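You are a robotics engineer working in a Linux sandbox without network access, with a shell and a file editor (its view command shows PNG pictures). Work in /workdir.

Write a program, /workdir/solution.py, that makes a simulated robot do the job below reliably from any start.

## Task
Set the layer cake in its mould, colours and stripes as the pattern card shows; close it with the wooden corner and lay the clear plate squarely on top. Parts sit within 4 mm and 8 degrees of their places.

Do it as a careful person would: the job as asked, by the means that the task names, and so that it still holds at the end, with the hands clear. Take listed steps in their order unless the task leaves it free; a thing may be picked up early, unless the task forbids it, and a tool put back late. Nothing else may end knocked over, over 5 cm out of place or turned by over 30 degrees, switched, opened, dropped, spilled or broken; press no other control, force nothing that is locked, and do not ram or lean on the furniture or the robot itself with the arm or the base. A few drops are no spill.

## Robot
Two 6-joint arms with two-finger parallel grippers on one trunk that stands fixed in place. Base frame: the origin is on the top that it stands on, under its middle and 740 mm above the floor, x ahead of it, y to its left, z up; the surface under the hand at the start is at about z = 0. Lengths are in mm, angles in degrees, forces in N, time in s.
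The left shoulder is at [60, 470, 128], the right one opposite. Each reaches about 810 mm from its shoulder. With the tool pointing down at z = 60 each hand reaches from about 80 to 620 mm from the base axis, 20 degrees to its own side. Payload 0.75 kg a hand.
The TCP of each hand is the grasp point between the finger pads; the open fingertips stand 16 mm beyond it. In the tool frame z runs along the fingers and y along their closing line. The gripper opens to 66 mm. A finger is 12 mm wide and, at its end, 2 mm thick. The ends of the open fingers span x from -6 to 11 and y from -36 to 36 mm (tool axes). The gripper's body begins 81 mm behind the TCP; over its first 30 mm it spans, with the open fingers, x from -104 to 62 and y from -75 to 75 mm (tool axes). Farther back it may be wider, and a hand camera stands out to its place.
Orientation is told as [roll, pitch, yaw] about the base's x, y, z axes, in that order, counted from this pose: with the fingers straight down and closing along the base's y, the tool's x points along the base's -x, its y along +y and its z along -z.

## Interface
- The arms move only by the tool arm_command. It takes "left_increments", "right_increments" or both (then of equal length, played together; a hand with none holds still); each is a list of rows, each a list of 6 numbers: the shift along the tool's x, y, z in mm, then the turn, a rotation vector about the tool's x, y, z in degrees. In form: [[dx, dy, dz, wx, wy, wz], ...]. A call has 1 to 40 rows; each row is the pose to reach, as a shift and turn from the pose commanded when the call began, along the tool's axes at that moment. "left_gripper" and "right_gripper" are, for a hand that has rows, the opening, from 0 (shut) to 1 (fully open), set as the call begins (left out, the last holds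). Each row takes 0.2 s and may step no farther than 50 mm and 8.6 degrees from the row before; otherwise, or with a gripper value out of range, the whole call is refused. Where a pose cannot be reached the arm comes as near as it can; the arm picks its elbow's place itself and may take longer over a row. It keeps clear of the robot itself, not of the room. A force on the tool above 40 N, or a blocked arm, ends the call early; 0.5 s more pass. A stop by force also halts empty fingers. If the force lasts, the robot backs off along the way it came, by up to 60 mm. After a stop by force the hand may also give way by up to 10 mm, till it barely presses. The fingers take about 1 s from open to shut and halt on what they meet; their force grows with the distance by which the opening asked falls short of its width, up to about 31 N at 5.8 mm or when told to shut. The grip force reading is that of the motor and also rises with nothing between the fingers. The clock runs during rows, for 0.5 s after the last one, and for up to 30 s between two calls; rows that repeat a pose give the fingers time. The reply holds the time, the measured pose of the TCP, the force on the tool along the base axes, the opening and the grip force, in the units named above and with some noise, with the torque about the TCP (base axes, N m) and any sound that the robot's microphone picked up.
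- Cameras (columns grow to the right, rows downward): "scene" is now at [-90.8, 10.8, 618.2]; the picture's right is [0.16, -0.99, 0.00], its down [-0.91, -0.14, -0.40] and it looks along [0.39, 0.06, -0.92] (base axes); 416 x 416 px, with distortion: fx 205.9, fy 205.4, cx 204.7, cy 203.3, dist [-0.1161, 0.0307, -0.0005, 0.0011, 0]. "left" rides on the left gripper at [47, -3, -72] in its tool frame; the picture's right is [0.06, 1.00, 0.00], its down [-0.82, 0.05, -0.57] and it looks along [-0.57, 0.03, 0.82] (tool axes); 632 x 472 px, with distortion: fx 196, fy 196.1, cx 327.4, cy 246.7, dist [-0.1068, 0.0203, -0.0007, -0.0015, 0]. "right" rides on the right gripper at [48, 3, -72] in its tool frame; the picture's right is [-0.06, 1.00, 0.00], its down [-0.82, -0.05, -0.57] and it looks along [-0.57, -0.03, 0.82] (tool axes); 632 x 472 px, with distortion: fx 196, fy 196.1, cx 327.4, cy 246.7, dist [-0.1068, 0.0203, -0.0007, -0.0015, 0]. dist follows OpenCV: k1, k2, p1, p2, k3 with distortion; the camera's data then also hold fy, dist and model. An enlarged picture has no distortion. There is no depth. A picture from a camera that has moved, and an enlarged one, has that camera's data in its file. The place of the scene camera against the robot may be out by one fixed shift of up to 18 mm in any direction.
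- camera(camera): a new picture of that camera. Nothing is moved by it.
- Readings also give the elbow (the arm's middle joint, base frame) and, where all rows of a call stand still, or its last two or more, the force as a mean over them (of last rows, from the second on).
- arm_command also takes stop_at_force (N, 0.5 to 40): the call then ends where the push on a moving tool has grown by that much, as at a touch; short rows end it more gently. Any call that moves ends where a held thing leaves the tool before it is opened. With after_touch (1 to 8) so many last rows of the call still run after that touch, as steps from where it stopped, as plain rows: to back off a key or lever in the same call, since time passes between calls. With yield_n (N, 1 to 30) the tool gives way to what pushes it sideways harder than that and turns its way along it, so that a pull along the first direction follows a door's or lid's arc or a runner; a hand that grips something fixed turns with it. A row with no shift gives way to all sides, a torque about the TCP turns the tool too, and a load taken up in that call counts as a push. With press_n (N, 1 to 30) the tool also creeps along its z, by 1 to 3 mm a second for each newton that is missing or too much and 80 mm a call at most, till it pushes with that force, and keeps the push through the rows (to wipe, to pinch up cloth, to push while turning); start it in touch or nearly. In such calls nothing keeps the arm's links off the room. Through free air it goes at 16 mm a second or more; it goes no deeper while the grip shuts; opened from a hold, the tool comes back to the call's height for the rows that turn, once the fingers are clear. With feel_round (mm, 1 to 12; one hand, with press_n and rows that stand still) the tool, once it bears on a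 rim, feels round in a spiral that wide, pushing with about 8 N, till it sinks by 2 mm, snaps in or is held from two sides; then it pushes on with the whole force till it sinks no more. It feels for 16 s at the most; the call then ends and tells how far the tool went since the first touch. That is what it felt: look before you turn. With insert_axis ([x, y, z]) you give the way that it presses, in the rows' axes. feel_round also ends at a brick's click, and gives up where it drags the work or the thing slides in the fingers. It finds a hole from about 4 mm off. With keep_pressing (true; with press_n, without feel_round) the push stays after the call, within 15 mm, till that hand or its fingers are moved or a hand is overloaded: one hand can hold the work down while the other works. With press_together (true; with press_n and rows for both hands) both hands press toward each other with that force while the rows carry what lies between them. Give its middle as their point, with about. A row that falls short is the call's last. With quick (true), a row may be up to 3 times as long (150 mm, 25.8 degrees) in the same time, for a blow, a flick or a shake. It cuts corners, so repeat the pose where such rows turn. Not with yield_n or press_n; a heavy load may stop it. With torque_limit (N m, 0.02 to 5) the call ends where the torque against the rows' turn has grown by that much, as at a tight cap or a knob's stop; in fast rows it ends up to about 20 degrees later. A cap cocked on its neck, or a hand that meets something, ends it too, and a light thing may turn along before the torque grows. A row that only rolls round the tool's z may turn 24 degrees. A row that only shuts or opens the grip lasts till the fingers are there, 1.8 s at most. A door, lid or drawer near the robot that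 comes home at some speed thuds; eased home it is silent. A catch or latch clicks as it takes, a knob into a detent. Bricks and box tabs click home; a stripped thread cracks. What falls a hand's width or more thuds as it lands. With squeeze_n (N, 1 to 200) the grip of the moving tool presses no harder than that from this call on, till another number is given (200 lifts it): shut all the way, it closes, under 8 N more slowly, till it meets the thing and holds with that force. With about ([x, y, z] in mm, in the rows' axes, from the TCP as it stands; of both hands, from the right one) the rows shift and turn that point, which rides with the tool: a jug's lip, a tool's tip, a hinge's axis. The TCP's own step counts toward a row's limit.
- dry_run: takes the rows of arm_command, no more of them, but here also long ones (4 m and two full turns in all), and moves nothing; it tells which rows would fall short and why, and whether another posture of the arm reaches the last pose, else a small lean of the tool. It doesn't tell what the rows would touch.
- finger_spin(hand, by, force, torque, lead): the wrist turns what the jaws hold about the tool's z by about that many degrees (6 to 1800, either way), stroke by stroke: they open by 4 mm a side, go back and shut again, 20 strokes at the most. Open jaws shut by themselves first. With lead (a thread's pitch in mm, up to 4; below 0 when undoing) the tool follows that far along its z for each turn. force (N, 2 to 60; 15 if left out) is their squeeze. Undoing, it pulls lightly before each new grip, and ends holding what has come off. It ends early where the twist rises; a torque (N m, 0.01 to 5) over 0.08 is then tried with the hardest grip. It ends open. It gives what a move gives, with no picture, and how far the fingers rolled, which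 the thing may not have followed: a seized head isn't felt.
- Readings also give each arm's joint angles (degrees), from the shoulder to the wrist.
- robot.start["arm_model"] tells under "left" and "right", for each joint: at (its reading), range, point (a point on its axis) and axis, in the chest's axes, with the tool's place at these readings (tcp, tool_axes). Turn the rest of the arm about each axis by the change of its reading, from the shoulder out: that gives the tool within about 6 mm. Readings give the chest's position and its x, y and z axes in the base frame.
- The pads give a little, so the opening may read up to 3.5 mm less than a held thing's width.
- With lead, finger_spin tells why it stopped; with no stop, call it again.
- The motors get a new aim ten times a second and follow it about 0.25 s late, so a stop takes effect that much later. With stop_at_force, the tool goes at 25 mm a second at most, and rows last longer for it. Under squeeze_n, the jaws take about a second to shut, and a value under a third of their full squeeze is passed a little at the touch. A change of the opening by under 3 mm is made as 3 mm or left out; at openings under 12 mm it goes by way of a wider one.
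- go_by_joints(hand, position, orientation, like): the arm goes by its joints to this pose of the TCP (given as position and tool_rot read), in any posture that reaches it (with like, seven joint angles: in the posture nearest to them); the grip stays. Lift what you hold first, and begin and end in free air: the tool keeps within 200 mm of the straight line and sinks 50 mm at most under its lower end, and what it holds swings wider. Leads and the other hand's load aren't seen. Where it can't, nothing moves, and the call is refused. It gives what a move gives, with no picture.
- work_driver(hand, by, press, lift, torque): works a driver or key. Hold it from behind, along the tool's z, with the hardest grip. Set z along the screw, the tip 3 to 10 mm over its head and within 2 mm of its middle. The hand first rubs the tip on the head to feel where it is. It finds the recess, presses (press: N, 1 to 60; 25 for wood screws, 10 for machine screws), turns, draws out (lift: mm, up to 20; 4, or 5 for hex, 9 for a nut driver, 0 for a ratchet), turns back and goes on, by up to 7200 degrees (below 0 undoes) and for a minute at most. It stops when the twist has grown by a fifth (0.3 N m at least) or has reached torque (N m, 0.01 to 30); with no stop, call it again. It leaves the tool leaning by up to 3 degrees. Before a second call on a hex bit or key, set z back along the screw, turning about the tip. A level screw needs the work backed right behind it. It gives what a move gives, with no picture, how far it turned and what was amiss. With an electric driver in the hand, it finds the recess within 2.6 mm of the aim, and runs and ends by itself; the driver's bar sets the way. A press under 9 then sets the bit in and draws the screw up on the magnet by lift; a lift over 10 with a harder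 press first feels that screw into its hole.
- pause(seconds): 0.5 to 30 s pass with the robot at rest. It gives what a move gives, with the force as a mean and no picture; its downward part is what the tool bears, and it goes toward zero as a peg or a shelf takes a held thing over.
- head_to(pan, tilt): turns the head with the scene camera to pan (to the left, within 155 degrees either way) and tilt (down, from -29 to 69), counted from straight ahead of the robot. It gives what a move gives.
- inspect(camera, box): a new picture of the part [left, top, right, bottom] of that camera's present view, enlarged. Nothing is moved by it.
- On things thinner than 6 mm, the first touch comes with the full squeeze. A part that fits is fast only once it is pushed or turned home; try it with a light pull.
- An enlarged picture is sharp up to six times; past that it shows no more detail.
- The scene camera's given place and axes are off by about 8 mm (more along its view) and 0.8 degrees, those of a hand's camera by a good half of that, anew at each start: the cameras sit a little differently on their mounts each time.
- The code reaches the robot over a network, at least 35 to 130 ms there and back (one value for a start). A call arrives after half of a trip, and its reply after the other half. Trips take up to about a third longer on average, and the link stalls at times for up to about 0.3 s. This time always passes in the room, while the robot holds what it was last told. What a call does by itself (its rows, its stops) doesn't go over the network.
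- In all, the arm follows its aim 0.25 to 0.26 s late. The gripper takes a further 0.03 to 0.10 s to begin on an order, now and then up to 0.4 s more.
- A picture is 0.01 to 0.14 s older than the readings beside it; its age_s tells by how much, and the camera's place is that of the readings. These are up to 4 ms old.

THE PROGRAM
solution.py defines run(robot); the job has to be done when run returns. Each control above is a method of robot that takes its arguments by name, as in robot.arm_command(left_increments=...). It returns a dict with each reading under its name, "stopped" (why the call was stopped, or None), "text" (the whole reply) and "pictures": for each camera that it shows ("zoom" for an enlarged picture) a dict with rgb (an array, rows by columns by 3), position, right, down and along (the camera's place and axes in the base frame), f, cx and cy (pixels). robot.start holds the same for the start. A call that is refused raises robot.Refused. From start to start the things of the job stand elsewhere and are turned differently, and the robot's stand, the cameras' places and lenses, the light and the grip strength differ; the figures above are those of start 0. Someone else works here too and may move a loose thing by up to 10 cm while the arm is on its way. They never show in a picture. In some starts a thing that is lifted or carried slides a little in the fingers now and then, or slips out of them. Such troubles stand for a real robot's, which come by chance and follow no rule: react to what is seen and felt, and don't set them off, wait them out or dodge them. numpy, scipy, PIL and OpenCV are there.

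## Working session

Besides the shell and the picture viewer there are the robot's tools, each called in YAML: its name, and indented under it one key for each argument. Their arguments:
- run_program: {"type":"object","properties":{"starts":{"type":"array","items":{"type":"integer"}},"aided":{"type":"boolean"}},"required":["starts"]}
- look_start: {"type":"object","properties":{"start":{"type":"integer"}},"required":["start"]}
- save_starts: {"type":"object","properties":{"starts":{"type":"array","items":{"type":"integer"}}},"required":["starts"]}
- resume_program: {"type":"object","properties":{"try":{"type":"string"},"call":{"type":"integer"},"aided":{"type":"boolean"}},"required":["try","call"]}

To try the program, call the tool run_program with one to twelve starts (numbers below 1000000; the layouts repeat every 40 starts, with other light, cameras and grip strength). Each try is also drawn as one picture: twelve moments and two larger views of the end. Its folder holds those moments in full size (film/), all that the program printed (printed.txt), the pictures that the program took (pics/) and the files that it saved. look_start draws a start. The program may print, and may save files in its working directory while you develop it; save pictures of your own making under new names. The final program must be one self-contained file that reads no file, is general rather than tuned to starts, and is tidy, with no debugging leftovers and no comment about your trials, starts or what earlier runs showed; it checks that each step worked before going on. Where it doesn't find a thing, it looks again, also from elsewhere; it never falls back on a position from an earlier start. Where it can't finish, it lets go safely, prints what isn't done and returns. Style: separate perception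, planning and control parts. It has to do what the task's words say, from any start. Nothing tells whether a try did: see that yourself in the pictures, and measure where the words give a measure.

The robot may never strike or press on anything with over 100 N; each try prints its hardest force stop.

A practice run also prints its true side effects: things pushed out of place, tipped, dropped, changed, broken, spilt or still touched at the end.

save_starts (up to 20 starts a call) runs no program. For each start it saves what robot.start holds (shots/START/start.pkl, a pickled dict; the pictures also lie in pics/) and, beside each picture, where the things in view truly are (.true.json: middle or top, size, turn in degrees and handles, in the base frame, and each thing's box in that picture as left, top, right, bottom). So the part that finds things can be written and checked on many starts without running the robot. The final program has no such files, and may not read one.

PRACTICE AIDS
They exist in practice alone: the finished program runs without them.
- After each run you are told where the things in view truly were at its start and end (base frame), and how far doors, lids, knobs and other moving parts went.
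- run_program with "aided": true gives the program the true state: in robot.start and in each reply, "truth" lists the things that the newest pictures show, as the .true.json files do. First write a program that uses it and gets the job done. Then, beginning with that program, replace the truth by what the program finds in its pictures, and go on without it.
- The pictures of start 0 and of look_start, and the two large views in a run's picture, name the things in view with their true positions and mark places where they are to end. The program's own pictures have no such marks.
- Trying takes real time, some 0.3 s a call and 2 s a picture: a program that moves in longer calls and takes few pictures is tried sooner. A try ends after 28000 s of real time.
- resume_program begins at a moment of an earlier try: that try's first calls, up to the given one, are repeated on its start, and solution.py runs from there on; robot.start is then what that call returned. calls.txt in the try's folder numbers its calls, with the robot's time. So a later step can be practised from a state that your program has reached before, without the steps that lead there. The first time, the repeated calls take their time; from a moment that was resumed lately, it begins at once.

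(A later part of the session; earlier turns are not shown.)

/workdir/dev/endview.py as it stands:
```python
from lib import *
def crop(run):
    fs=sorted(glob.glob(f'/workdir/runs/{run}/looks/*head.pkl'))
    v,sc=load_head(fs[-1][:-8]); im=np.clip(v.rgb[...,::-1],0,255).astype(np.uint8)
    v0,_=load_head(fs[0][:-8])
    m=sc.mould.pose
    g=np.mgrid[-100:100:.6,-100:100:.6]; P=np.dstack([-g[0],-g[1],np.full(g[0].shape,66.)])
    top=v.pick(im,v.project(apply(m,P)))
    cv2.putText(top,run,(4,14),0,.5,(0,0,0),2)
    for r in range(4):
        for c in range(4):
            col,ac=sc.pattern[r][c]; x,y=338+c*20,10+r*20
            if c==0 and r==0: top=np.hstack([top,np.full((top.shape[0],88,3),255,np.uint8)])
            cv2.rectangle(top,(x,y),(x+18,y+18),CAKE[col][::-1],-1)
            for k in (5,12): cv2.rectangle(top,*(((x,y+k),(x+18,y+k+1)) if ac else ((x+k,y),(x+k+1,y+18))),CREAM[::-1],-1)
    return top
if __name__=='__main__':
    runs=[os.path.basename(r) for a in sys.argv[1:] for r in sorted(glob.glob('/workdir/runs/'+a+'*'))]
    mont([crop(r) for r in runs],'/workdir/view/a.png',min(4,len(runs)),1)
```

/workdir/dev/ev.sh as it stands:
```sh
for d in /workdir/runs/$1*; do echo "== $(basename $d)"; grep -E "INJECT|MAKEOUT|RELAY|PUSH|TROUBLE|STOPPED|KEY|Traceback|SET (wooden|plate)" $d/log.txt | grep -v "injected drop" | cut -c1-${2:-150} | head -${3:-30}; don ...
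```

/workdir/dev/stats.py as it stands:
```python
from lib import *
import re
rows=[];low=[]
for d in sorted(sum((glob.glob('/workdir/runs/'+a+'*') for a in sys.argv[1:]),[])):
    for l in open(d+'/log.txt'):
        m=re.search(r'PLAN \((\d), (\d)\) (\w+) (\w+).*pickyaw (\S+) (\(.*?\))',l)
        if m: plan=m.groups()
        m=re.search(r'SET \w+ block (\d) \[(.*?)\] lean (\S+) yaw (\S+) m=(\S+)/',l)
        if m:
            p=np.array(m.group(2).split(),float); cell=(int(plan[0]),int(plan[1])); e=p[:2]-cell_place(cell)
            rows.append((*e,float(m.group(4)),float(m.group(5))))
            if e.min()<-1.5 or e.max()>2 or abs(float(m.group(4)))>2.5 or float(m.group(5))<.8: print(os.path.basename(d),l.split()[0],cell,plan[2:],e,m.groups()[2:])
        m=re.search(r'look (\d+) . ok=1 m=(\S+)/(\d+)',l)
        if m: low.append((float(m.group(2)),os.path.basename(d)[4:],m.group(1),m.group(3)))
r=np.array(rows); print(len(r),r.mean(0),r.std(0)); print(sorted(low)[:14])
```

run_program:
  starts: [28,29,30,31,32,33,34,35,36,37,38,39]

```text
start 28: the program ran to its end; ended at 808 s after 601 calls; force stops 0; side effects: none; picture: runs/028_start28/film.png
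truly, at the start (base frame, mm): cake mould middle [171.0, -4.0, 26.0], turned -104.0 degrees; striped cake block middle [231.0, 291.0, 27.0], turned 5.0 degrees; striped cake block middle [327.0, -357.0, 27.0], turned -83.0 degrees; striped cake block middle [294.0, 164.0, 27.0], turned -93.0 degrees; striped cake block middle [232.0, 354.0, 27.0], turned 8.0 degrees; striped cake block middle [296.0, 227.0, 27.0], turned -88.0 degrees; striped cake block middle [258.0, -233.0, 27.0], turned -92.0 degrees; striped cake block middle [228.0, 165.0, 27.0], turned 3.0 degrees; striped cake block middle [324.0, -231.0, 27.0], turned 11.0 degrees; striped cake block middle [322.0, -168.0, 27.0], turned -95.0 degrees; striped cake block middle [261.0, -359.0, 27.0], turned -94.0 degrees; striped cake block middle [256.0, -170.0, 27.0], turned -2.0 degrees; striped cake block middle [326.0, -294.0, 27.0], turned -89.0 degrees; striped cake block middle [297.0, 290.0, 27.0], turned -83.0 degrees; striped cake block middle [230.0, 228.0, 27.0], turned -83.0 degrees; striped cake block middle [298.0, 353.0, 27.0], turned -86.0 degrees
truly, at the end (base frame, mm): cake mould middle [171.0, -4.0, 26.0], turned -104.0 degrees; striped cake block middle [222.0, 27.0, 46.0], turned 76.0 degrees; striped cake block middle [175.0, -47.0, 46.0], turned -104.0 degrees; striped cake block middle [135.0, 20.0, 46.0], turned -104.0 degrees; striped cake block middle [141.0, 46.0, 46.0], turned -14.0 degrees; striped cake block middle [194.0, 33.0, 46.0], turned -14.0 degrees; striped cake block middle [188.0, 5.0, 46.0], turned -104.0 degrees; striped cake block middle [161.0, 13.0, 46.0], turned -14.0 degrees; striped cake block middle [128.0, -6.0, 46.0], turned -14.0 degrees; striped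 cake block middle [214.0, -1.0, 46.0], turned -14.0 degrees; striped cake block middle [154.0, -13.0, 46.0], turned -104.0 degrees; striped cake block middle [182.0, -21.0, 46.0], turned -14.0 degrees; striped cake block middle [148.0, -40.0, 46.0], turned -15.0 degrees; striped cake block middle [202.0, -54.0, 46.0], turned -14.0 degrees; striped cake block middle [208.0, -28.0, 46.0], turned 76.0 degrees; striped cake block middle [168.0, 40.0, 46.0], turned -104.0 degrees
The cake is set, closed and covered.

start 29: the program ran to its end; ended at 827 s after 619 calls; force stops 0; side effects: none; picture: runs/028_start29/film.png
truly, at the start (base frame, mm): cake mould middle [210.0, -32.0, 26.0], turned -92.0 degrees; striped cake block middle [218.0, 254.0, 27.0], turned 5.0 degrees; striped cake block middle [298.0, -419.0, 27.0], turned -96.0 degrees; striped cake block middle [282.0, 127.0, 27.0], turned -93.0 degrees; striped cake block middle [220.0, 317.0, 27.0], turned 8.0 degrees; striped cake block middle [283.0, 190.0, 27.0], turned -88.0 degrees; striped cake block middle [259.0, -282.0, 27.0], turned -105.0 degrees; striped cake block middle [216.0, 128.0, 27.0], turned 3.0 degrees; striped cake block middle [324.0, -295.0, 27.0], turned -3.0 degrees; striped cake block middle [337.0, -234.0, 27.0], turned -108.0 degrees; striped cake block middle [233.0, -405.0, 27.0], turned -108.0 degrees; striped cake block middle [272.0, -220.0, 27.0], turned -15.0 degrees; striped cake block middle [311.0, -357.0, 27.0], turned -102.0 degrees; striped cake block middle [284.0, 253.0, 27.0], turned -83.0 degrees; striped cake block middle [217.0, 191.0, 27.0], turned -83.0 degrees; striped cake block middle [286.0, 316.0, 27.0], turned -86.0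 degrees
truly, at the end (base frame, mm): cake mould middle [210.0, -32.0, 26.0], turned -92.0 degrees; striped cake block middle [170.0, 11.0, 46.0], turned -2.0 degrees; striped cake block middle [197.0, 11.0, 46.0], turned -92.0 degrees; striped cake block middle [224.0, 9.0, 46.0], turned 179.0 degrees; striped cake block middle [168.0, -71.0, 46.0], turned -92.0 degrees; striped cake block middle [195.0, -72.0, 46.0], turned 178.0 degrees; striped cake block middle [224.0, -18.0, 46.0], turned -92.0 degrees; striped cake block middle [196.0, -44.0, 46.0], turned -92.0 degrees; striped cake block middle [222.0, -72.0, 46.0], turned 89.0 degrees; striped cake block middle [168.0, -43.0, 46.0], turned 178.0 degrees; striped cake block middle [196.0, -16.0, 46.0], turned -2.0 degrees; striped cake block middle [224.0, -45.0, 46.0], turned -2.0 degrees; striped cake block middle [169.0, -16.0, 46.0], turned -92.0 degrees; striped cake block middle [253.0, 9.0, 46.0], turned -92.0 degrees; striped cake block middle [251.0, -46.0, 46.0], turned 89.0 degrees; striped cake block middle [252.0, -18.0, 46.0], turned -2.0 degrees
The cake is set, closed and covered.

start 30: the program ran to its end; ended at 835 s after 625 calls; force stops 0; side effects: none; picture: runs/028_start30/film.png
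truly, at the start (base frame, mm): cake mould middle [211.0, 51.0, 26.0], turned -97.0 degrees; striped cake block middle [250.0, 349.0, 27.0], turned 12.0 degrees; striped cake block middle [257.0, -338.0, 27.0], turned -92.0 degrees; striped cake block middle [329.0, 232.0, 27.0], turned -86.0 degrees; striped cake block middle [243.0, 412.0, 27.0], turned 16.0 degrees; striped cake block middle [322.0, 294.0, 27.0], turned -80.0 degrees; striped cake block middle [208.0, -204.0, 27.0], turned -101.0 degrees; striped cake block middle [264.0, 224.0, 27.0], turned 10.0 degrees; striped cake block middle [274.0, -213.0, 27.0], turned 2.0 degrees; striped cake block middle [282.0, -150.0, 27.0], turned -104.0 degrees; striped cake block middle [192.0, -329.0, 27.0], turned -103.0 degrees; striped cake block middle [216.0, -142.0, 27.0], turned -11.0 degrees; striped cake block middle [265.0, -275.0, 27.0], turned -98.0 degrees; striped cake block middle [315.0, 357.0, 27.0], turned -76.0 degrees; striped cake block middle [257.0, 287.0, 27.0], turned -75.0 degrees; striped cake block middle [308.0, 419.0, 27.0], turned -79.0 degrees
truly, at the end (base frame, mm): cake mould middle [211.0, 51.0, 26.0], turned -97.0 degrees; striped cake block middle [258.0, 87.0, 46.0], turned 83.0 degrees; striped cake block middle [221.0, 9.0, 46.0], turned -97.0 degrees; striped cake block middle [193.0, 12.0, 46.0], turned -7.0 degrees; striped cake block middle [176.0, 97.0, 46.0], turned -7.0 degrees; striped cake block middle [230.0, 90.0, 46.0], turned -7.0 degrees; striped cake block middle [228.0, 63.0, 46.0], turned -97.0 degrees; striped cake block middle [200.0, 66.0, 46.0], turned -7.0 degrees; striped cake block middle [169.0, 42.0, 46.0], turned -7.0 degrees; striped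 cake block middle [255.0, 60.0, 46.0], turned -7.0 degrees; striped cake block middle [196.0, 39.0, 46.0], turned -97.0 degrees; striped cake block middle [224.0, 36.0, 46.0], turned -7.0 degrees; striped cake block middle [173.0, 70.0, 46.0], turned -97.0 degrees; striped cake block middle [248.0, 6.0, 46.0], turned -7.0 degrees; striped cake block middle [251.0, 33.0, 46.0], turned 83.0 degrees; striped cake block middle [203.0, 93.0, 46.0], turned -97.0 degrees
Looking again, as the orange block isn't where it was.
The cake is set, closed and covered.

start 31: the program ran to its end; ended at 840 s after 638 calls; force stops 0; side effects: none; picture: runs/028_start31/film.png
truly, at the start (base frame, mm): cake mould middle [230.0, 11.0, 26.0], turned -91.0 degrees; striped cake block middle [307.0, 284.0, 27.0], turned 6.0 degrees; striped cake block middle [328.0, -379.0, 27.0], turned -64.0 degrees; striped cake block middle [373.0, 158.0, 27.0], turned -92.0 degrees; striped cake block middle [308.0, 347.0, 27.0], turned 9.0 degrees; striped cake block middle [373.0, 221.0, 27.0], turned -87.0 degrees; striped cake block middle [221.0, -285.0, 27.0], turned -72.0 degrees; striped cake block middle [307.0, 158.0, 27.0], turned 4.0 degrees; striped cake block middle [283.0, -262.0, 27.0], turned 30.0 degrees; striped cake block middle [260.0, -203.0, 27.0], turned -75.0 degrees; striped cake block middle [267.0, -403.0, 27.0], turned -75.0 degrees; striped cake block middle [198.0, -227.0, 27.0], turned 18.0 degrees; striped cake block middle [306.0, -320.0, 27.0], turned -69.0 degrees; striped cake block middle [373.0, 284.0, 27.0], turned -82.0 degrees; striped cake block middle [307.0, 221.0, 27.0], turned -82.0 degrees; striped cake block middle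 [374.0, 347.0, 27.0], turned -85.0 degrees
truly, at the end (base frame, mm): cake mould middle [230.0, 11.0, 26.0], turned -91.0 degrees; striped cake block middle [271.0, 53.0, 46.0], turned 89.0 degrees; striped cake block middle [243.0, -29.0, 46.0], turned -90.0 degrees; striped cake block middle [244.0, 53.0, 46.0], turned 179.0 degrees; striped cake block middle [189.0, 53.0, 46.0], turned -1.0 degrees; striped cake block middle [271.0, -1.0, 46.0], turned 89.0 degrees; striped cake block middle [216.0, -2.0, 46.0], turned -91.0 degrees; striped cake block middle [216.0, 26.0, 46.0], turned -1.0 degrees; striped cake block middle [189.0, -1.0, 46.0], turned -1.0 degrees; striped cake block middle [271.0, 26.0, 46.0], turned -1.0 degrees; striped cake block middle [244.0, 25.0, 46.0], turned -90.0 degrees; striped cake block middle [243.0, -2.0, 46.0], turned 0.0 degrees; striped cake block middle [216.0, -29.0, 46.0], turned 0.0 degrees; striped cake block middle [270.0, -29.0, 46.0], turned 180.0 degrees; striped cake block middle [189.0, 26.0, 46.0], turned -91.0 degrees; striped cake block middle [216.0, 53.0, 46.0], turned -91.0 degrees
The cake is set, closed and covered.

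start 32: the program ran to its end; ended at 850 s after 656 calls; force stops 0; side effects: none; picture: runs/028_start32/film.png
truly, at the start (base frame, mm): cake mould middle [250.0, 62.0, 26.0], turned -95.0 degrees; striped cake block middle [216.0, 363.0, 27.0], turned 12.0 degrees; striped cake block middle [312.0, -336.0, 27.0], turned -81.0 degrees; striped cake block middle [294.0, 244.0, 27.0], turned -86.0 degrees; striped cake block middle [209.0, 425.0, 27.0], turned 15.0 degrees; striped cake block middle [288.0, 307.0, 27.0], turned -81.0 degrees; striped cake block middle [237.0, -215.0, 27.0], turned -90.0 degrees; striped cake block middle [229.0, 237.0, 27.0], turned 10.0 degrees; striped cake block middle [303.0, -210.0, 27.0], turned 13.0 degrees; striped cake block middle [299.0, -147.0, 27.0], turned -92.0 degrees; striped cake block middle [246.0, -340.0, 27.0], turned -92.0 degrees; striped cake block middle [233.0, -152.0, 27.0], turned 1.0 degrees; striped cake block middle [307.0, -273.0, 27.0], turned -87.0 degrees; striped cake block middle [281.0, 369.0, 27.0], turned -76.0 degrees; striped cake block middle [222.0, 300.0, 27.0], turned -76.0 degrees; striped cake block middle [275.0, 432.0, 27.0], turned -79.0 degrees
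truly, at the end (base frame, mm): cake mould middle [250.0, 62.0, 26.0], turned -95.0 degrees; striped cake block middle [294.0, 100.0, 46.0], turned 86.0 degrees; striped cake block middle [262.0, 21.0, 46.0], turned -94.0 degrees; striped cake block middle [235.0, 23.0, 46.0], turned 176.0 degrees; striped cake block middle [213.0, 108.0, 46.0], turned -5.0 degrees; striped cake block middle [267.0, 103.0, 46.0], turned -5.0 degrees; striped cake block middle [265.0, 75.0, 46.0], turned -95.0 degrees; striped cake block middle [238.0, 78.0, 46.0], turned -5.0 degrees; striped cake block middle [208.0, 54.0, 46.0], turned -5.0 degrees; striped cake block middle [292.0, 73.0, 46.0], turned -4.0 degrees; striped cake block middle [235.0, 51.0, 46.0], turned -95.0 degrees; striped cake block middle [263.0, 48.0, 46.0], turned -5.0 degrees; striped cake block middle [211.0, 81.0, 46.0], turned -95.0 degrees; striped cake block middle [289.0, 19.0, 46.0], turned -4.0 degrees; striped cake block middle [291.0, 46.0, 46.0], turned 86.0 degrees; striped cake block middle [240.0, 105.0, 46.0], turned -95.0 degrees
The cake is set, closed and covered.

start 33: the program ran to its end; ended at 891 s after 685 calls; force stops 0; side effects: none; picture: runs/028_start33/film.png
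truly, at the start (base frame, mm): cake mould middle [196.0, 9.0, 26.0], turned -100.0 degrees; striped cake block middle [229.0, 326.0, 27.0], turned 12.0 degrees; striped cake block middle [295.0, -341.0, 27.0], turned -70.0 degrees; striped cake block middle [307.0, 207.0, 27.0], turned -86.0 degrees; striped cake block middle [223.0, 388.0, 27.0], turned 15.0 degrees; striped cake block middle [301.0, 269.0, 27.0], turned -81.0 degrees; striped cake block middle [199.0, -236.0, 27.0], turned -79.0 degrees; striped cake block middle [242.0, 200.0, 27.0], turned 9.0 degrees; striped cake block middle [263.0, -219.0, 27.0], turned 24.0 degrees; striped cake block middle [247.0, -158.0, 27.0], turned -82.0 degrees; striped cake block middle [231.0, -358.0, 27.0], turned -81.0 degrees; striped cake block middle [184.0, -175.0, 27.0], turned 11.0 degrees; striped cake block middle [279.0, -280.0, 27.0], turned -76.0 degrees; striped cake block middle [295.0, 332.0, 27.0], turned -77.0 degrees; striped cake block middle [235.0, 263.0, 27.0], turned -76.0 degrees; striped cake block middle [289.0, 395.0, 27.0], turned -80.0 degrees
truly, at the end (base frame, mm): cake mould middle [196.0, 9.0, 26.0], turned -100.0 degrees; striped cake block middle [163.0, 56.0, 46.0], turned -10.0 degrees; striped cake block middle [154.0, 3.0, 46.0], turned -10.0 degrees; striped cake block middle [176.0, -29.0, 46.0], turned -10.0 degrees; striped cake block middle [149.0, -24.0, 46.0], turned -100.0 degrees; striped cake block middle [159.0, 29.0, 46.0], turned -100.0 degrees; striped cake block middle [181.0, -2.0, 46.0], turned -100.0 degrees; striped cake block middle [185.0, 24.0, 46.0], turned -10.0 degrees; striped cake block middle [203.0, -33.0, 46.0], turned 80.0 degrees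; striped cake block middle [240.0, 16.0, 46.0], turned 170.0 degrees; striped cake block middle [213.0, 20.0, 46.0], turned -99.0 degrees; striped cake block middle [208.0, -7.0, 46.0], turned -9.0 degrees; striped cake block middle [235.0, -11.0, 46.0], turned 81.0 degrees; striped cake block middle [245.0, 43.0, 46.0], turned -100.0 degrees; striped cake block middle [217.0, 47.0, 46.0], turned -10.0 degrees; striped cake block middle [190.0, 51.0, 46.0], turned -100.0 degrees
The cake is set, closed and covered.

start 34: the program ran to its end; ended at 885 s after 621 calls; force stops 0; side effects: none; picture: runs/028_start34/film.png
truly, at the start (base frame, mm): cake mould middle [248.0, -75.0, 26.0], turned -88.0 degrees; striped cake block middle [218.0, 254.0, 27.0], turned 10.0 degrees; striped cake block middle [275.0, -440.0, 27.0], turned -95.0 degrees; striped cake block middle [293.0, 133.0, 27.0], turned -88.0 degrees; striped cake block middle [214.0, 317.0, 27.0], turned 13.0 degrees; striped cake block middle [288.0, 196.0, 27.0], turned -83.0 degrees; striped cake block middle [232.0, -305.0, 27.0], turned -104.0 degrees; striped cake block middle [227.0, 129.0, 27.0], turned 8.0 degrees; striped cake block middle [297.0, -316.0, 27.0], turned -1.0 degrees; striped cake block middle [308.0, -254.0, 27.0], turned -106.0 degrees; striped cake block middle [210.0, -429.0, 27.0], turned -106.0 degrees; striped cake block middle [243.0, -243.0, 27.0], turned -13.0 degrees; striped cake block middle [286.0, -378.0, 27.0], turned -101.0 degrees; striped cake block middle [284.0, 259.0, 27.0], turned -78.0 degrees; striped cake block middle [223.0, 192.0, 27.0], turned -78.0 degrees; striped cake block middle [280.0, 322.0, 27.0], turned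 -81.0 degrees
truly, at the end (base frame, mm): cake mould middle [248.0, -75.0, 26.0], turned -88.0 degrees; striped cake block middle [288.0, -32.0, 46.0], turned 92.0 degrees; striped cake block middle [289.0, -59.0, 46.0], turned 3.0 degrees; striped cake block middle [207.0, -63.0, 46.0], turned -88.0 degrees; striped cake block middle [206.0, -35.0, 46.0], turned 2.0 degrees; striped cake block middle [260.0, -33.0, 46.0], turned 2.0 degrees; striped cake block middle [234.0, -63.0, 46.0], turned 2.0 degrees; striped cake block middle [261.0, -60.0, 46.0], turned -88.0 degrees; striped cake block middle [208.0, -90.0, 46.0], turned 2.0 degrees; striped cake block middle [263.0, -115.0, 46.0], turned -88.0 degrees; striped cake block middle [235.0, -90.0, 46.0], turned -88.0 degrees; striped cake block middle [263.0, -88.0, 46.0], turned 2.0 degrees; striped cake block middle [236.0, -117.0, 46.0], turned 2.0 degrees; striped cake block middle [209.0, -117.0, 46.0], turned -88.0 degrees; striped cake block middle [290.0, -86.0, 46.0], turned 92.0 degrees; striped cake block middle [233.0, -36.0, 46.0], turned -88.0 degrees
The cake is set, closed and covered.

start 35: the program ran to its end; ended at 973 s after 686 calls; force stops 0; side effects: none; picture: runs/028_start35/film.png
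truly, at the start (base frame, mm): cake mould middle [263.0, 48.0, 26.0], turned -101.0 degrees; striped cake block middle [265.0, 378.0, 27.0], turned -1.0 degrees; striped cake block middle [314.0, -356.0, 27.0], turned -98.0 degrees; striped cake block middle [315.0, 245.0, 27.0], turned -99.0 degrees; striped cake block middle [273.0, 441.0, 27.0], turned 2.0 degrees; striped cake block middle [323.0, 308.0, 27.0], turned -94.0 degrees; striped cake block middle [279.0, -218.0, 27.0], turned -107.0 degrees; striped cake block middle [250.0, 253.0, 27.0], turned -3.0 degrees; striped cake block middle [343.0, -233.0, 27.0], turned -4.0 degrees; striped cake block middle [358.0, -172.0, 27.0], turned -110.0 degrees; striped cake block middle [250.0, -340.0, 27.0], turned -110.0 degrees; striped cake block middle [294.0, -157.0, 27.0], turned -17.0 degrees; striped cake block middle [328.0, -295.0, 27.0], turned -104.0 degrees; striped cake block middle [331.0, 370.0, 27.0], turned -89.0 degrees; striped cake block middle [257.0, 316.0, 27.0], turned -89.0 degrees; striped cake block middle [338.0, 433.0, 27.0], turned -92.0 degrees
truly, at the end (base frame, mm): cake mould middle [263.0, 48.0, 26.0], turned -101.0 degrees; striped cake block middle [231.0, 96.0, 46.0], turned -11.0 degrees; striped cake block middle [306.0, 55.0, 46.0], turned 169.0 degrees; striped cake block middle [302.0, 29.0, 46.0], turned -101.0 degrees; striped cake block middle [215.0, 16.0, 46.0], turned 79.0 degrees; striped cake block middle [285.0, 86.0, 46.0], turned 168.0 degrees; striped cake block middle [280.0, 59.0, 46.0], turned -101.0 degrees; striped cake block middle [275.0, 33.0, 46.0], turned -10.0 degrees; striped cake block middle [269.0, 6.0, 46.0], turned 80.0 degrees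; striped cake block middle [221.0, 43.0, 46.0], turned 169.0 degrees; striped cake block middle [248.0, 38.0, 46.0], turned -101.0 degrees; striped cake block middle [253.0, 65.0, 46.0], turned -11.0 degrees; striped cake block middle [226.0, 70.0, 46.0], turned -101.0 degrees; striped cake block middle [313.0, 82.0, 46.0], turned -101.0 degrees; striped cake block middle [243.0, 11.0, 46.0], turned -10.0 degrees; striped cake block middle [258.0, 92.0, 46.0], turned -101.0 degrees
The cake is set, closed and covered.

start 36: the program ran to its end; ended at 872 s after 665 calls; force stops 0; side effects: none; picture: runs/028_start36/film.png
truly, at the start (base frame, mm): cake mould middle [169.0, 54.0, 26.0], turned -92.0 degrees; striped cake block middle [205.0, 344.0, 27.0], turned 10.0 degrees; striped cake block middle [334.0, -330.0, 27.0], turned -85.0 degrees; striped cake block middle [281.0, 224.0, 27.0], turned -88.0 degrees; striped cake block middle [200.0, 407.0, 27.0], turned 14.0 degrees; striped cake block middle [276.0, 287.0, 27.0], turned -82.0 degrees; striped cake block middle [269.0, -203.0, 27.0], turned -94.0 degrees; striped cake block middle [215.0, 219.0, 27.0], turned 8.0 degrees; striped cake block middle [335.0, -204.0, 27.0], turned 9.0 degrees; striped cake block middle [335.0, -141.0, 27.0], turned -96.0 degrees; striped cake block middle [268.0, -329.0, 27.0], turned -96.0 degrees; striped cake block middle [269.0, -140.0, 27.0], turned -4.0 degrees; striped cake block middle [335.0, -267.0, 27.0], turned -91.0 degrees; striped cake block middle [271.0, 349.0, 27.0], turned -78.0 degrees; striped cake block middle [210.0, 281.0, 27.0], turned -77.0 degrees; striped cake block middle [266.0, 412.0, 27.0], turned -81.0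 degrees
truly, at the end (base frame, mm): cake mould middle [169.0, 54.0, 26.0], turned -92.0 degrees; striped cake block middle [213.0, 95.0, 46.0], turned 88.0 degrees; striped cake block middle [212.0, 67.0, 46.0], turned -2.0 degrees; striped cake block middle [155.0, 14.0, 46.0], turned 179.0 degrees; striped cake block middle [127.0, 15.0, 46.0], turned -91.0 degrees; striped cake block middle [129.0, 71.0, 46.0], turned -91.0 degrees; striped cake block middle [184.0, 68.0, 46.0], turned -91.0 degrees; striped cake block middle [156.0, 68.0, 46.0], turned -1.0 degrees; striped cake block middle [128.0, 44.0, 46.0], turned -1.0 degrees; striped cake block middle [182.0, 14.0, 46.0], turned -91.0 degrees; striped cake block middle [156.0, 41.0, 46.0], turned -91.0 degrees; striped cake block middle [183.0, 41.0, 46.0], turned -1.0 degrees; striped cake block middle [211.0, 40.0, 46.0], turned -91.0 degrees; striped cake block middle [129.0, 98.0, 46.0], turned -2.0 degrees; striped cake block middle [186.0, 95.0, 46.0], turned -2.0 degrees; striped cake block middle [157.0, 97.0, 46.0], turned -92.0 degrees
Looking again, as the purple block isn't where it was.
Looking again, as the left arm was stopped: left hand out of reach, approached as far as the arm can.
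Looking again, as the left arm was stopped: left hand out of reach, approached as far as the arm can.
Looking again, as the left arm was stopped: left hand out of reach, approached as far as the arm can.
The cake is set, closed and covered.

start 37: the program ran to its end; ended at 845 s after 604 calls; force stops 0; side effects: none; picture: runs/028_start37/film.png
truly, at the start (base frame, mm): cake mould middle [242.0, 47.0, 26.0], turned -101.0 degrees; striped cake block middle [208.0, 364.0, 27.0], turned 7.0 degrees; striped cake block middle [319.0, -322.0, 27.0], turned -97.0 degrees; striped cake block middle [276.0, 240.0, 27.0], turned -91.0 degrees; striped cake block middle [207.0, 427.0, 27.0], turned 11.0 degrees; striped cake block middle [275.0, 303.0, 27.0], turned -86.0 degrees; striped cake block middle [282.0, -184.0, 27.0], turned -106.0 degrees; striped cake block middle [210.0, 238.0, 27.0], turned 5.0 degrees; striped cake block middle [346.0, -199.0, 27.0], turned -3.0 degrees; striped cake block middle [360.0, -137.0, 27.0], turned -109.0 degrees; striped cake block middle [255.0, -307.0, 27.0], turned -108.0 degrees; striped cake block middle [295.0, -123.0, 27.0], turned -16.0 degrees; striped cake block middle [333.0, -260.0, 27.0], turned -103.0 degrees; striped cake block middle [274.0, 366.0, 27.0], turned -81.0 degrees; striped cake block middle [209.0, 301.0, 27.0], turned -80.0 degrees; striped cake block middle [273.0, 429.0, 27.0], turned -84.0 degrees
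truly, at the end (base frame, mm): cake mould middle [242.0, 47.0, 26.0], turned -101.0 degrees; striped cake block middle [290.0, 80.0, 46.0], turned 79.0 degrees; striped cake block middle [248.0, 5.0, 46.0], turned -100.0 degrees; striped cake block middle [221.0, 10.0, 46.0], turned -10.0 degrees; striped cake block middle [210.0, 96.0, 46.0], turned -11.0 degrees; striped cake block middle [263.0, 85.0, 46.0], turned -11.0 degrees; striped cake block middle [258.0, 59.0, 46.0], turned -100.0 degrees; striped cake block middle [253.0, 32.0, 46.0], turned -10.0 degrees; striped cake block middle [199.0, 42.0, 46.0], turned -11.0 degrees; striped cake block middle [285.0, 54.0, 46.0], turned -11.0 degrees; striped cake block middle [226.0, 37.0, 46.0], turned -100.0 degrees; striped cake block middle [231.0, 63.0, 46.0], turned -10.0 degrees; striped cake block middle [204.0, 69.0, 46.0], turned -101.0 degrees; striped cake block middle [275.0, 0.0, 46.0], turned -10.0 degrees; striped cake block middle [280.0, 27.0, 46.0], turned 79.0 degrees; striped cake block middle [236.0, 90.0, 46.0], turned -101.0 degrees
The cake is set, closed and covered.

start 38: the program ran to its end; ended at 800 s after 587 calls; force stops 0; side effects: none; picture: runs/028_start38/film.png
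truly, at the start (base frame, mm): cake mould middle [251.0, 54.0, 26.0], turned -92.0 degrees; striped cake block middle [216.0, 345.0, 27.0], turned -3.0 degrees; striped cake block middle [352.0, -323.0, 27.0], turned -64.0 degrees; striped cake block middle [262.0, 210.0, 27.0], turned -101.0 degrees; striped cake block middle [226.0, 407.0, 27.0], turned 0.0 degrees; striped cake block middle [271.0, 272.0, 27.0], turned -96.0 degrees; striped cake block middle [246.0, -227.0, 27.0], turned -73.0 degrees; striped cake block middle [196.0, 220.0, 27.0], turned -5.0 degrees; striped cake block middle [308.0, -205.0, 27.0], turned 29.0 degrees; striped cake block middle [286.0, -145.0, 27.0], turned -76.0 degrees; striped cake block middle [290.0, -346.0, 27.0], turned -76.0 degrees; striped cake block middle [224.0, -168.0, 27.0], turned 17.0 degrees; striped cake block middle [330.0, -264.0, 27.0], turned -70.0 degrees; striped cake block middle [281.0, 334.0, 27.0], turned -91.0 degrees; striped cake block middle [206.0, 282.0, 27.0], turned -91.0 degrees; striped cake block middle [291.0, 397.0, 27.0], turned -94.0 degrees
truly, at the end (base frame, mm): cake mould middle [251.0, 54.0, 26.0], turned -92.0 degrees; striped cake block middle [291.0, 11.0, 46.0], turned -2.0 degrees; striped cake block middle [293.0, 66.0, 46.0], turned -2.0 degrees; striped cake block middle [292.0, 39.0, 46.0], turned -92.0 degrees; striped cake block middle [212.0, 96.0, 46.0], turned -2.0 degrees; striped cake block middle [266.0, 95.0, 46.0], turned 178.0 degrees; striped cake block middle [237.0, 41.0, 46.0], turned -92.0 degrees; striped cake block middle [265.0, 40.0, 46.0], turned -2.0 degrees; striped cake block middle [209.0, 41.0, 46.0], turned -2.0 degrees; striped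 cake block middle [264.0, 13.0, 46.0], turned -92.0 degrees; striped cake block middle [266.0, 67.0, 46.0], turned -92.0 degrees; striped cake block middle [238.0, 68.0, 46.0], turned -2.0 degrees; striped cake block middle [236.0, 13.0, 46.0], turned -2.0 degrees; striped cake block middle [294.0, 94.0, 46.0], turned -92.0 degrees; striped cake block middle [210.0, 68.0, 46.0], turned -92.0 degrees; striped cake block middle [239.0, 95.0, 46.0], turned -92.0 degrees
The cake is set, closed and covered.

start 39: the program ran to its end; ended at 844 s after 618 calls; force stops 0; side effects: none; picture: runs/028_start39/film.png
truly, at the start (base frame, mm): cake mould middle [233.0, 8.0, 26.0], turned -94.0 degrees; striped cake block middle [228.0, 321.0, 27.0], turned 20.0 degrees; striped cake block middle [276.0, -361.0, 27.0], turned -82.0 degrees; striped cake block middle [322.0, 214.0, 27.0], turned -78.0 degrees; striped cake block middle [213.0, 382.0, 27.0], turned 23.0 degrees; striped cake block middle [307.0, 275.0, 27.0], turned -73.0 degrees; striped cake block middle [205.0, -238.0, 27.0], turned -91.0 degrees; striped cake block middle [258.0, 198.0, 27.0], turned 17.0 degrees; striped cake block middle [270.0, -236.0, 27.0], turned 12.0 degrees; striped cake block middle [268.0, -173.0, 27.0], turned -94.0 degrees; striped cake block middle [210.0, -364.0, 27.0], turned -94.0 degrees; striped cake block middle [202.0, -175.0, 27.0], turned -1.0 degrees; striped cake block middle [273.0, -298.0, 27.0], turned -88.0 degrees; striped cake block middle [292.0, 336.0, 27.0], turned -69.0 degrees; striped cake block middle [243.0, 259.0, 27.0], turned -68.0 degrees; striped cake block middle [277.0, 397.0, 27.0], turned -72.0 degrees
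truly, at the end (base frame, mm): cake mould middle [233.0, 8.0, 26.0], turned -94.0 degrees; striped cake block middle [195.0, 52.0, 46.0], turned -4.0 degrees; striped cake block middle [245.0, -34.0, 46.0], turned -93.0 degrees; striped cake block middle [193.0, 25.0, 46.0], turned -94.0 degrees; striped cake block middle [190.0, -30.0, 46.0], turned -94.0 degrees; striped cake block middle [250.0, 48.0, 46.0], turned -3.0 degrees; striped cake block middle [248.0, 21.0, 46.0], turned -93.0 degrees; striped cake block middle [221.0, 22.0, 46.0], turned -4.0 degrees; striped cake block middle [192.0, -2.0, 46.0], turned -3.0 degrees; striped cake block middle [276.0, 19.0, 46.0], turned -3.0 degrees; striped cake block middle [219.0, -5.0, 46.0], turned -93.0 degrees; striped cake block middle [246.0, -7.0, 46.0], turned -3.0 degrees; striped cake block middle [217.0, -32.0, 46.0], turned -3.0 degrees; striped cake block middle [277.0, 47.0, 46.0], turned -93.0 degrees; striped cake block middle [274.0, -8.0, 46.0], turned 86.0 degrees; striped cake block middle [222.0, 50.0, 46.0], turned -94.0 degrees
Looking again, as the purple block isn't where it was.
Looking again, as the left arm was stopped: stopped in row 1 (left hand): the held thing left the tool; the commanded pose is now the measured one.
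The cake is set, closed and covered.
```

```bash
cd /workdir; sh dev/ev.sh 028 150 12; cd dev; python endview.py 028 | tail -15; python stats.py 028 | tail -30; grep -B3 -A2 "out of reach" ../runs/028_start36/log.txt | cut -c1-200 | head -40
```

```text
== 028_start28
 694.3 PUSH (3, 3) 1 ('right', -14, 26)
 755.1   SET wooden corner 1 [-56.61 -56.1   26.69] lean 1.6 yaw 0.0 m=0.94/153
 798.8   SET plate 1 [-1.85 -0.47 66.  ] lean 0.0 yaw 0.0 m=0.77/31
== 028_start29
 775.4   SET wooden corner 1 [-55.85 -55.92  25.66] lean 0.5 yaw 0.1 m=1.00/137
 817.7   SET plate 1 [-0.87 -0.6  66.  ] lean 0.0 yaw -1.5 m=0.73/29
== 028_start30
 142.6 TROUBLE the orange block isn't where it was
 780.4   SET wooden corner 1 [-56.05 -55.91  26.46] lean 1.5 yaw -0.2 m=1.00/133
 826.3   SET plate 1 [-0.22 -0.12 66.  ] lean 0.0 yaw 0.0 m=0.81/33
== 028_start31
  33.1 MAKEOUT 4 1 green block [376. 359.  27.] -> [374.4 357.5  26.6] lean 0 up [-0.  0.  1.] m=0.97 t=15.1
 785.5   SET wooden corner 1 [-55.54 -55.94  25.72] lean 0.2 yaw 0.1 m=1.00/138
 831.6   SET plate 1 [ 0.5   0.68 66.  ] lean 0.0 yaw 0.0 m=0.93/28
== 028_start32
 528.5 PUSH (2, 3) 0 ('left', -4, 23)
 800.2   SET wooden corner 1 [-56.72 -56.11  25.54] lean 0.4 yaw -0.1 m=1.00/137
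 841.1   SET plate 1 [-0.02  0.28 66.  ] lean 0.0 yaw 0.0 m=0.81/27
== 028_start33
 840.3   SET wooden corner 1 [-56.   -56.94  25.62] lean 0.5 yaw 0.1 m=0.98/141
 881.8   SET plate 1 [ 0.15 -0.02 66.  ] lean 0.0 yaw 0.0 m=0.88/24
== 028_start34
 819.4   SET wooden corner 1 [-55.66 -56.55  25.97] lean 1.0 yaw 0.0 m=0.97/79
 875.1   SET plate 1 [ 0.26 -2.42 66.  ] lean 0.0 yaw 0.0 m=0.83/30
== 028_start35
 273.3 PUSH (0, 3) 1 ('right', -101, 14)
 923.6   SET wooden corner 1 [-55.65 -56.23  26.1 ] lean 1.1 yaw 0.3 m=1.00/110
 964.2   SET plate 1 [-0.83 -0.09 66.  ] lean 0.0 yaw 0.0 m=0.82/34
== 028_start36
 161.5 TROUBLE the purple block isn't where it was
 178.6 KEY left hand out of reach, approached as far as the arm can row 3 (row 3: the arm would meet the robot's body; short by 9.0 mm and 0.0 degrees
 178.6 TROUBLE the left arm was stopped: left hand out of reach, approached as far as the arm can
 194.4 KEY left hand out of reach, approached as far as the arm can row 2 (row 2: the arm would meet the robot's body; short by 4.0 mm and 0.0 degrees
 194.4 TROUBLE the left arm was stopped: left hand out of reach, approached as far as the arm can
 210.0 KEY left hand out of reach, approached as far as the arm can row 3 (row 3: the arm would meet the robot's body; short by 8.0 mm and 0.0 degrees
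 210.0 TROUBLE the left arm was stopped: left hand out of reach, approached as far as the arm can
 816.5   SET wooden corner 1 [-56.21 -56.58  26.28] lean 1.9 yaw -0.3 m=0.99/135
 861.9   SET plate 1 [ 0.59 -0.78 66.  ] lean 0.0 yaw -0.5 m=0.86/28
== 028_start37
 780.3   SET wooden corner 1 [-56.63 -56.43  25.36] lean 0.4 yaw -0.1 m=1.00/136
 835.7   SET plate 1 [-1.55  0.63 66.  ] lean 0.0 yaw 0.0 m=0.68/25
== 028_start38
 745.3   SET wooden corner 1 [-55.17 -56.52  25.78] lean 0.6 yaw 0.4 m=1.00/86
 790.8   SET plate 1 [-0.98 -0.48 66.  ] lean 0.0 yaw 0.0 m=0.80/23
== 028_start39
 652.6 TROUBLE the purple block isn't where it was
 760.2   SET wooden corner 1 [-56.51 -56.85  27.13] lean 2.3 yaw -0.1 m=0.97/156
 784.7 STOPPED stopped in row 1 (left hand): the held thing left the tool; the commanded pose is now the measured one call 574 gap 0.0 25.7 tip [ 85.6
 784.7 TROUBLE the left arm was stopped: stopped in row 1 (left hand): the held thing left the tool; the commanded pose is now the measured one
 834.3   SET plate 1 [ 0.37 -0.16 66.  ] lean 0.0 yaw 0.0 m=0.79/28
028_start28 694.3 (3, 3) ('right', 'purple', '-80', '(0, 12.0, 0)') [ 0.26 -2.05] ('1.0', '-0.1', '0.93')
028_start32 296.9 (1, 1) ('right', 'red', '1', '(0, 12.0, 0)') [-1.67  0.87] ('0.5', '-0.4', '1.00')
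028_start32 528.5 (2, 3) ('left', 'orange', '3', '(270, 12.0, 0)') [-2.47  0.57] ('0.1', '-0.0', '0.98')
028_start32 555.1 (2, 3) ('left', 'orange', '3', '(270, 12.0, 0)') [2.32 0.32] ('0.3', '-0.2', '0.99')
028_start32 651.9 (3, 1) ('right', 'orange', '4', '(0, 12.0, 0)') [-1.54  0.5 ] ('0.2', '0.2', '0.94')
028_start35 273.3 (0, 3) ('right', 'purple', '84', '(90, 0.0, 0)') [-0.1  -3.19] ('0.9', '-1.1', '0.98')
028_start35 303.8 (0, 3) ('right', 'purple', '84', '(90, 0.0, 0)') [0.28 2.69] ('0.6', '0.1', '0.95')
195 [ 0.2   0.03 -0.09  0.98] [0.57 0.68 0.32 0.02]
[(0.72, 'start30', '24', '512'), (0.72, 'start36', '34', '559'), (0.76, 'start31', '53', '517'), (0.77, 'start31', '60', '311'), (0.77, 'start31', '61', '315'), (0.78, 'start31', '62', '321'), (0.81, 'start31', '52', '330'), (0.81, 'start31', '59', '322'), (0.81, 'start36', '57', '272'), (0.82, 'start31', '49', '380'), (0.83, 'start31', '50', '319'), (0.83, 'start31', '51', '332'), (0.83, 'start31', '96', '427'), (0.83, 'start31', '98', '418')]
 168.3 PLAN (0, 3) left purple [206. 400.   7.] pickyaw -77 (90, 0.0, 0) 45.0 0.7 t=0.8
 175.7  look 36 l ok=1 m=1.00/171 tip [205.1 398.3 113.2] corr [ 0.03 -1.06 -0.89 -0.33 -0.21  0.02] t=0.1
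 177.1  look 37 l ok=1 m=0.99/386 tip [204.7 399.4  62.9] corr [-0.51  0.03  0.21  0.13 -0.05  0.06] t=0.2
 178.6 KEY left hand out of reach, approached as far as the arm can row 3 (row 3: the arm would meet the robot's body; short by 9.0 mm and 0.0 degrees)
 178.6 TROUBLE the left arm was stopped: left hand out of reach, approached as far as the arm can
 184.7    rim [-26.5    0.78]
 184.7 SURVEY 38 0 mould (array([170.2,  46.4,   0. ]), np.float64(-2.2)) loose 13 min match 0.84 t=1.6 []
--
 184.7 PLAN (0, 3) left purple [206. 400.   7.] pickyaw -77 (270, 0.0, 0) 45.0 0.7 t=1.1
 191.8  look 39 l ok=1 m=0.99/169 tip [205.8 400.1 113.9] corr [ 0.13 -0.24 -0.46 -0.28 -0.11  0.04] t=0.1
 193.1  look 40 l ok=1 m=0.99/378 tip [205.4 400.8  61.5] corr [-0.59  0.36  0.25  0.16 -0.05  0.05] t=0.2
 194.4 KEY left hand out of reach, approached as far as the arm can row 2 (row 2: the arm would meet the robot's body; short by 4.0 mm and 0.0 degrees)
 194.4 TROUBLE the left arm was stopped: left hand out of reach, approached as far as the arm can
 200.8    rim [-26.5    0.79]
 200.8 SURVEY 41 0 mould (array([170.2,  46.4,   0. ]), np.float64(-2.2)) loose 13 min match 0.84 t=1.4 []
--
 200.8 PLAN (0, 3) left purple [206. 400.   7.] pickyaw -77 (270, 0.0, 0) 45.0 0.7 t=0.6
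 207.3  look 42 l ok=1 m=0.99/169 tip [205.6 399.9 113.8] corr [ 0.11 -0.15 -0.28 -0.2  -0.07  0.05] t=0.1
 208.6  look 43 l ok=1 m=0.99/383 tip [205.9 400.1  61.6] corr [-0.52  0.41  0.22  0.12 -0.03  0.01] t=0.2
 210.0 KEY left hand out of reach, approached as far as the arm can row 3 (row 3: the arm would meet the robot's body; short by 8.0 mm and 0.0 degrees)
 210.0 TROUBLE the left arm was stopped: left hand out of reach, approached as far as the arm can
 216.1    rim [-26.5    0.79]
 216.1 SURVEY 44 0 mould (array([170.2,  46.4,   0. ]), np.float64(-2.2)) loose 13 min match 0.84 t=1.4 []
```

View /workdir/view/a.png

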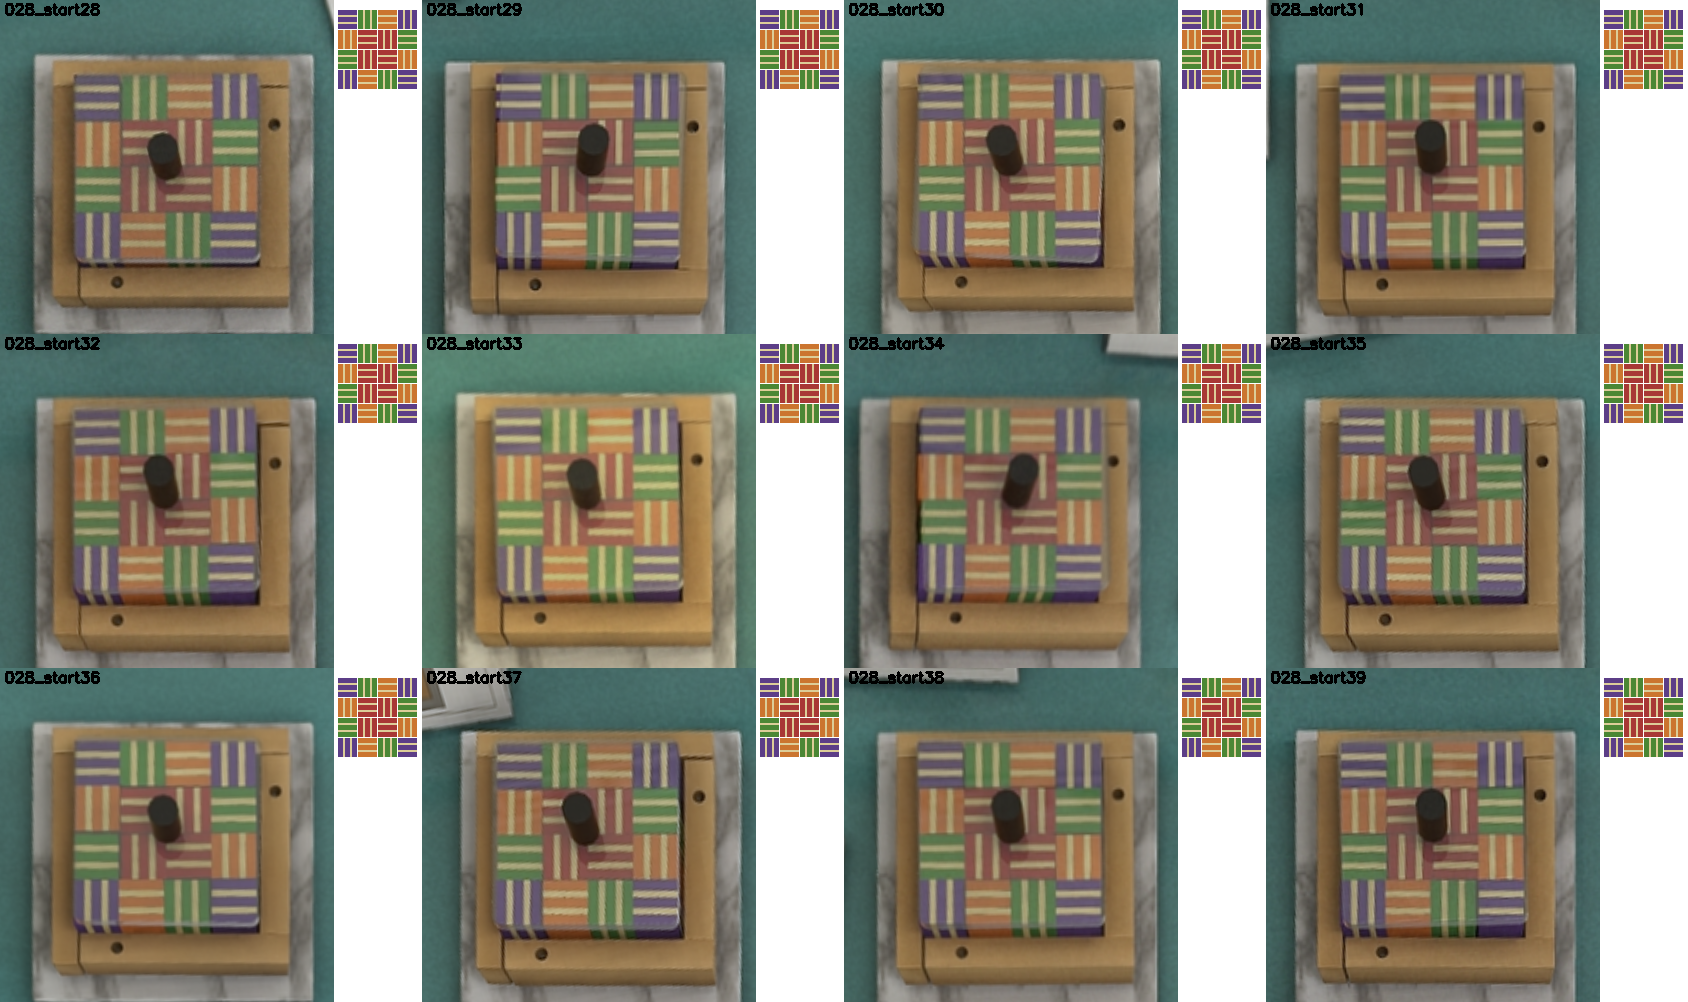

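```bash
cd /workdir; awk '$1>830' runs/028_start34/log.txt | cut -c1-170 | grep -v "STATE\|cake" | head -40; echo; awk '$1>770' runs/028_start28/log.txt | cut -c1-170 | grep -v "STATE\|cake\|rim" | head -40
```

```text
 839.3  look 163 l ok=1 m=1.00/39 tip [ 53.5 164.6  99.3] corr [0.4  1.86 2.46 0.21 0.66 0.06] t=0.1
 839.3    rim [0.5  0.84]
 841.3  look 164 l ok=1 m=1.00/43 tip [ 53.1 163.9  37.2] corr [-0.19 -0.81 -2.32  0.68  1.35  0.18] t=0.1
 841.3    rim [1.5  0.67]
 842.6  look 165 l ok=1 m=1.00/54 tip [ 51.6 164.7  14.3] corr [-0.99  0.19 -0.74  0.75  1.3   0.15] t=0.1
 842.6    rim [1.   0.56]
 844.0    settle 1 [-0.39  0.26 -0.68] [ 0.11  0.16 -0.03]
 845.6   grip 0 -> 16.7 33.2
 846.9    rim [-2.    0.47]
 846.9    hold ok=1 m=1.00/54 change [ 0.    0.    0.    0.48 -0.    1.94] gap 16.7 32.9
 856.7  look 167 l ok=1 m=0.93/853 tip [244.8 -85.9  95.1] corr [-0.32 -0.16  0.22  0.03 -0.19  0.03] t=0.7
 856.7    rim [1.5 0.4]
 856.7    hold ok=1 m=1.00/54 change [-0.   -0.   -0.   -0.36  0.   -1.46] gap 16.7 33.1
 858.6  look 168 l ok=1 m=0.94/848 tip [245.4 -86.9  84.5] corr [ 0.11  0.02  0.13  0.01  0.08 -0.01] t=0.7
 858.6    rim [0.5 0.4]
 858.6    hold ok=1 m=1.00/54 change [ 0.    0.    0.   -0.12  0.   -0.49] gap 16.7 32.9
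 860.7  look 169 l ok=1 m=0.89/830 tip [245.7 -87.7  81.6] corr [-0.02  0.1  -0.11 -0.04  0.01  0.  ] t=0.7
 860.7    rim [0.   0.41]
 860.7    hold ok=1 m=1.00/54 change [ 0. -0. -0.  0.  0.  0.] gap 16.7 32.8
 871.1    settle 9 [ 0.37 -2.14 -0.22] [-0.52 -0.44 -0.14]
 872.8   grip 32.0 -> 31.7 0.1
 875.1  look 170 l ok=1 m=0.99/885 tip [246.6 -89.1 123.7] corr [-0.23  0.01 -0.08 -0.03 -0.12 -0.01] t=0.6
 875.1    rim [0.   0.28]
 875.1   SET plate 1 [ 0.26 -2.42 66.  ] lean 0.0 yaw 0.0 m=0.83/30
 884.2 SURVEY 171 0 mould (array([246.2, -87.1,  -0. ]), np.float64(2.0)) loose 0 min match 1 t=1.0 []
 884.2 left fingers [ 3.41 -0.96 17.16] learnt [-0.01  0.04 -0.07  0.05  0.21  0.01 -0.1   0.04 -0.35  0.11  0.03 -0.07]
 884.2 right fingers [-3.19  0.01 20.28] learnt [-0.03  0.15 -0.1   0.02  0.04  0.02 -0.11  0.13 -0.14 -0.01 -0.02 -0.12]

 774.1  look 165 l ok=1 m=1.00/31 tip [ 25.5 236.3  98. ] corr [ 0.7   0.96  1.16  0.28  0.7  -0.  ] t=0.1
 775.8  look 166 l ok=1 m=1.00/37 tip [ 22.4 235.1  39.5] corr [-0.93  0.1  -1.64 -0.09  0.68  0.14] t=0.1
 776.9  look 167 l ok=1 m=1.00/41 tip [ 24.  233.4  15.6] corr [-0.56 -0.29 -0.87 -0.08  0.56  0.21] t=0.1
 779.0    settle 2 [-0.34  0.05 -0.56] [-0.09  0.03  0.12]
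 780.6   grip 0 -> 16.9 21.5
 781.9    hold ok=1 m=1.00/41 change [-0.  0. -0.  0.  0. -0.] gap 16.9 22.2
 790.1  look 169 l ok=1 m=0.94/798 tip [158.    1.2  95. ] corr [ 0.01  0.38 -0.15 -0.14  0.18 -0.14] t=0.4
 790.1    hold ok=1 m=1.00/41 change [ 0.  0.  0.  0. -0. -1.] gap 16.9 21.8
 791.7  look 170 l ok=1 m=0.96/814 tip [157.9   0.2  84.2] corr [ 0.09 -0.18 -0.2  -0.04  0.11  0.07] t=0.8
 791.7    hold ok=1 m=1.00/41 change [ 0.   0.  -0.   0.  -0.  -1.5] gap 16.9 21.9
 793.6  look 171 l ok=1 m=0.94/838 tip [158.4   0.2  78.6] corr [-0.04 -0.14  0.22 -0.02  0.01  0.05] t=0.7
 793.6    hold ok=1 m=1.00/41 change [ 0.  0.  0. -0.  0.  1.] gap 16.9 21.9
 795.5    settle 1 [-0.19  0.15  0.51] [-0.12 -0.04  0.01]
 796.6   grip 32.0 -> 31.9 0.0
 798.8  look 172 l ok=1 m=0.98/833 tip [157.8   2.8 123.5] corr [ 0.62  0.62 -0.3   0.09 -0.02 -0.02] t=0.5
 798.8   SET plate 1 [-1.85 -0.47 66.  ] lean 0.0 yaw 0.0 m=0.77/31
 807.6 SURVEY 173 0 mould (array([158.2,   0.7,   0. ]), np.float64(-13.6)) loose 0 min match 1 t=1.1 []
 807.6 left fingers [ 4.07 -1.95 13.75] learnt [ 0.09  0.17 -0.09  0.05  0.15  0.1   0.05  0.11 -0.19  0.04  0.13  0.05]
 807.6 right fingers [ 4.1   0.65 12.79] learnt [ 0.   -0.1   0.11 -0.02  0.04  0.2   0.09 -0.05 -0.07 -0.02 -0.02  0.08]
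```

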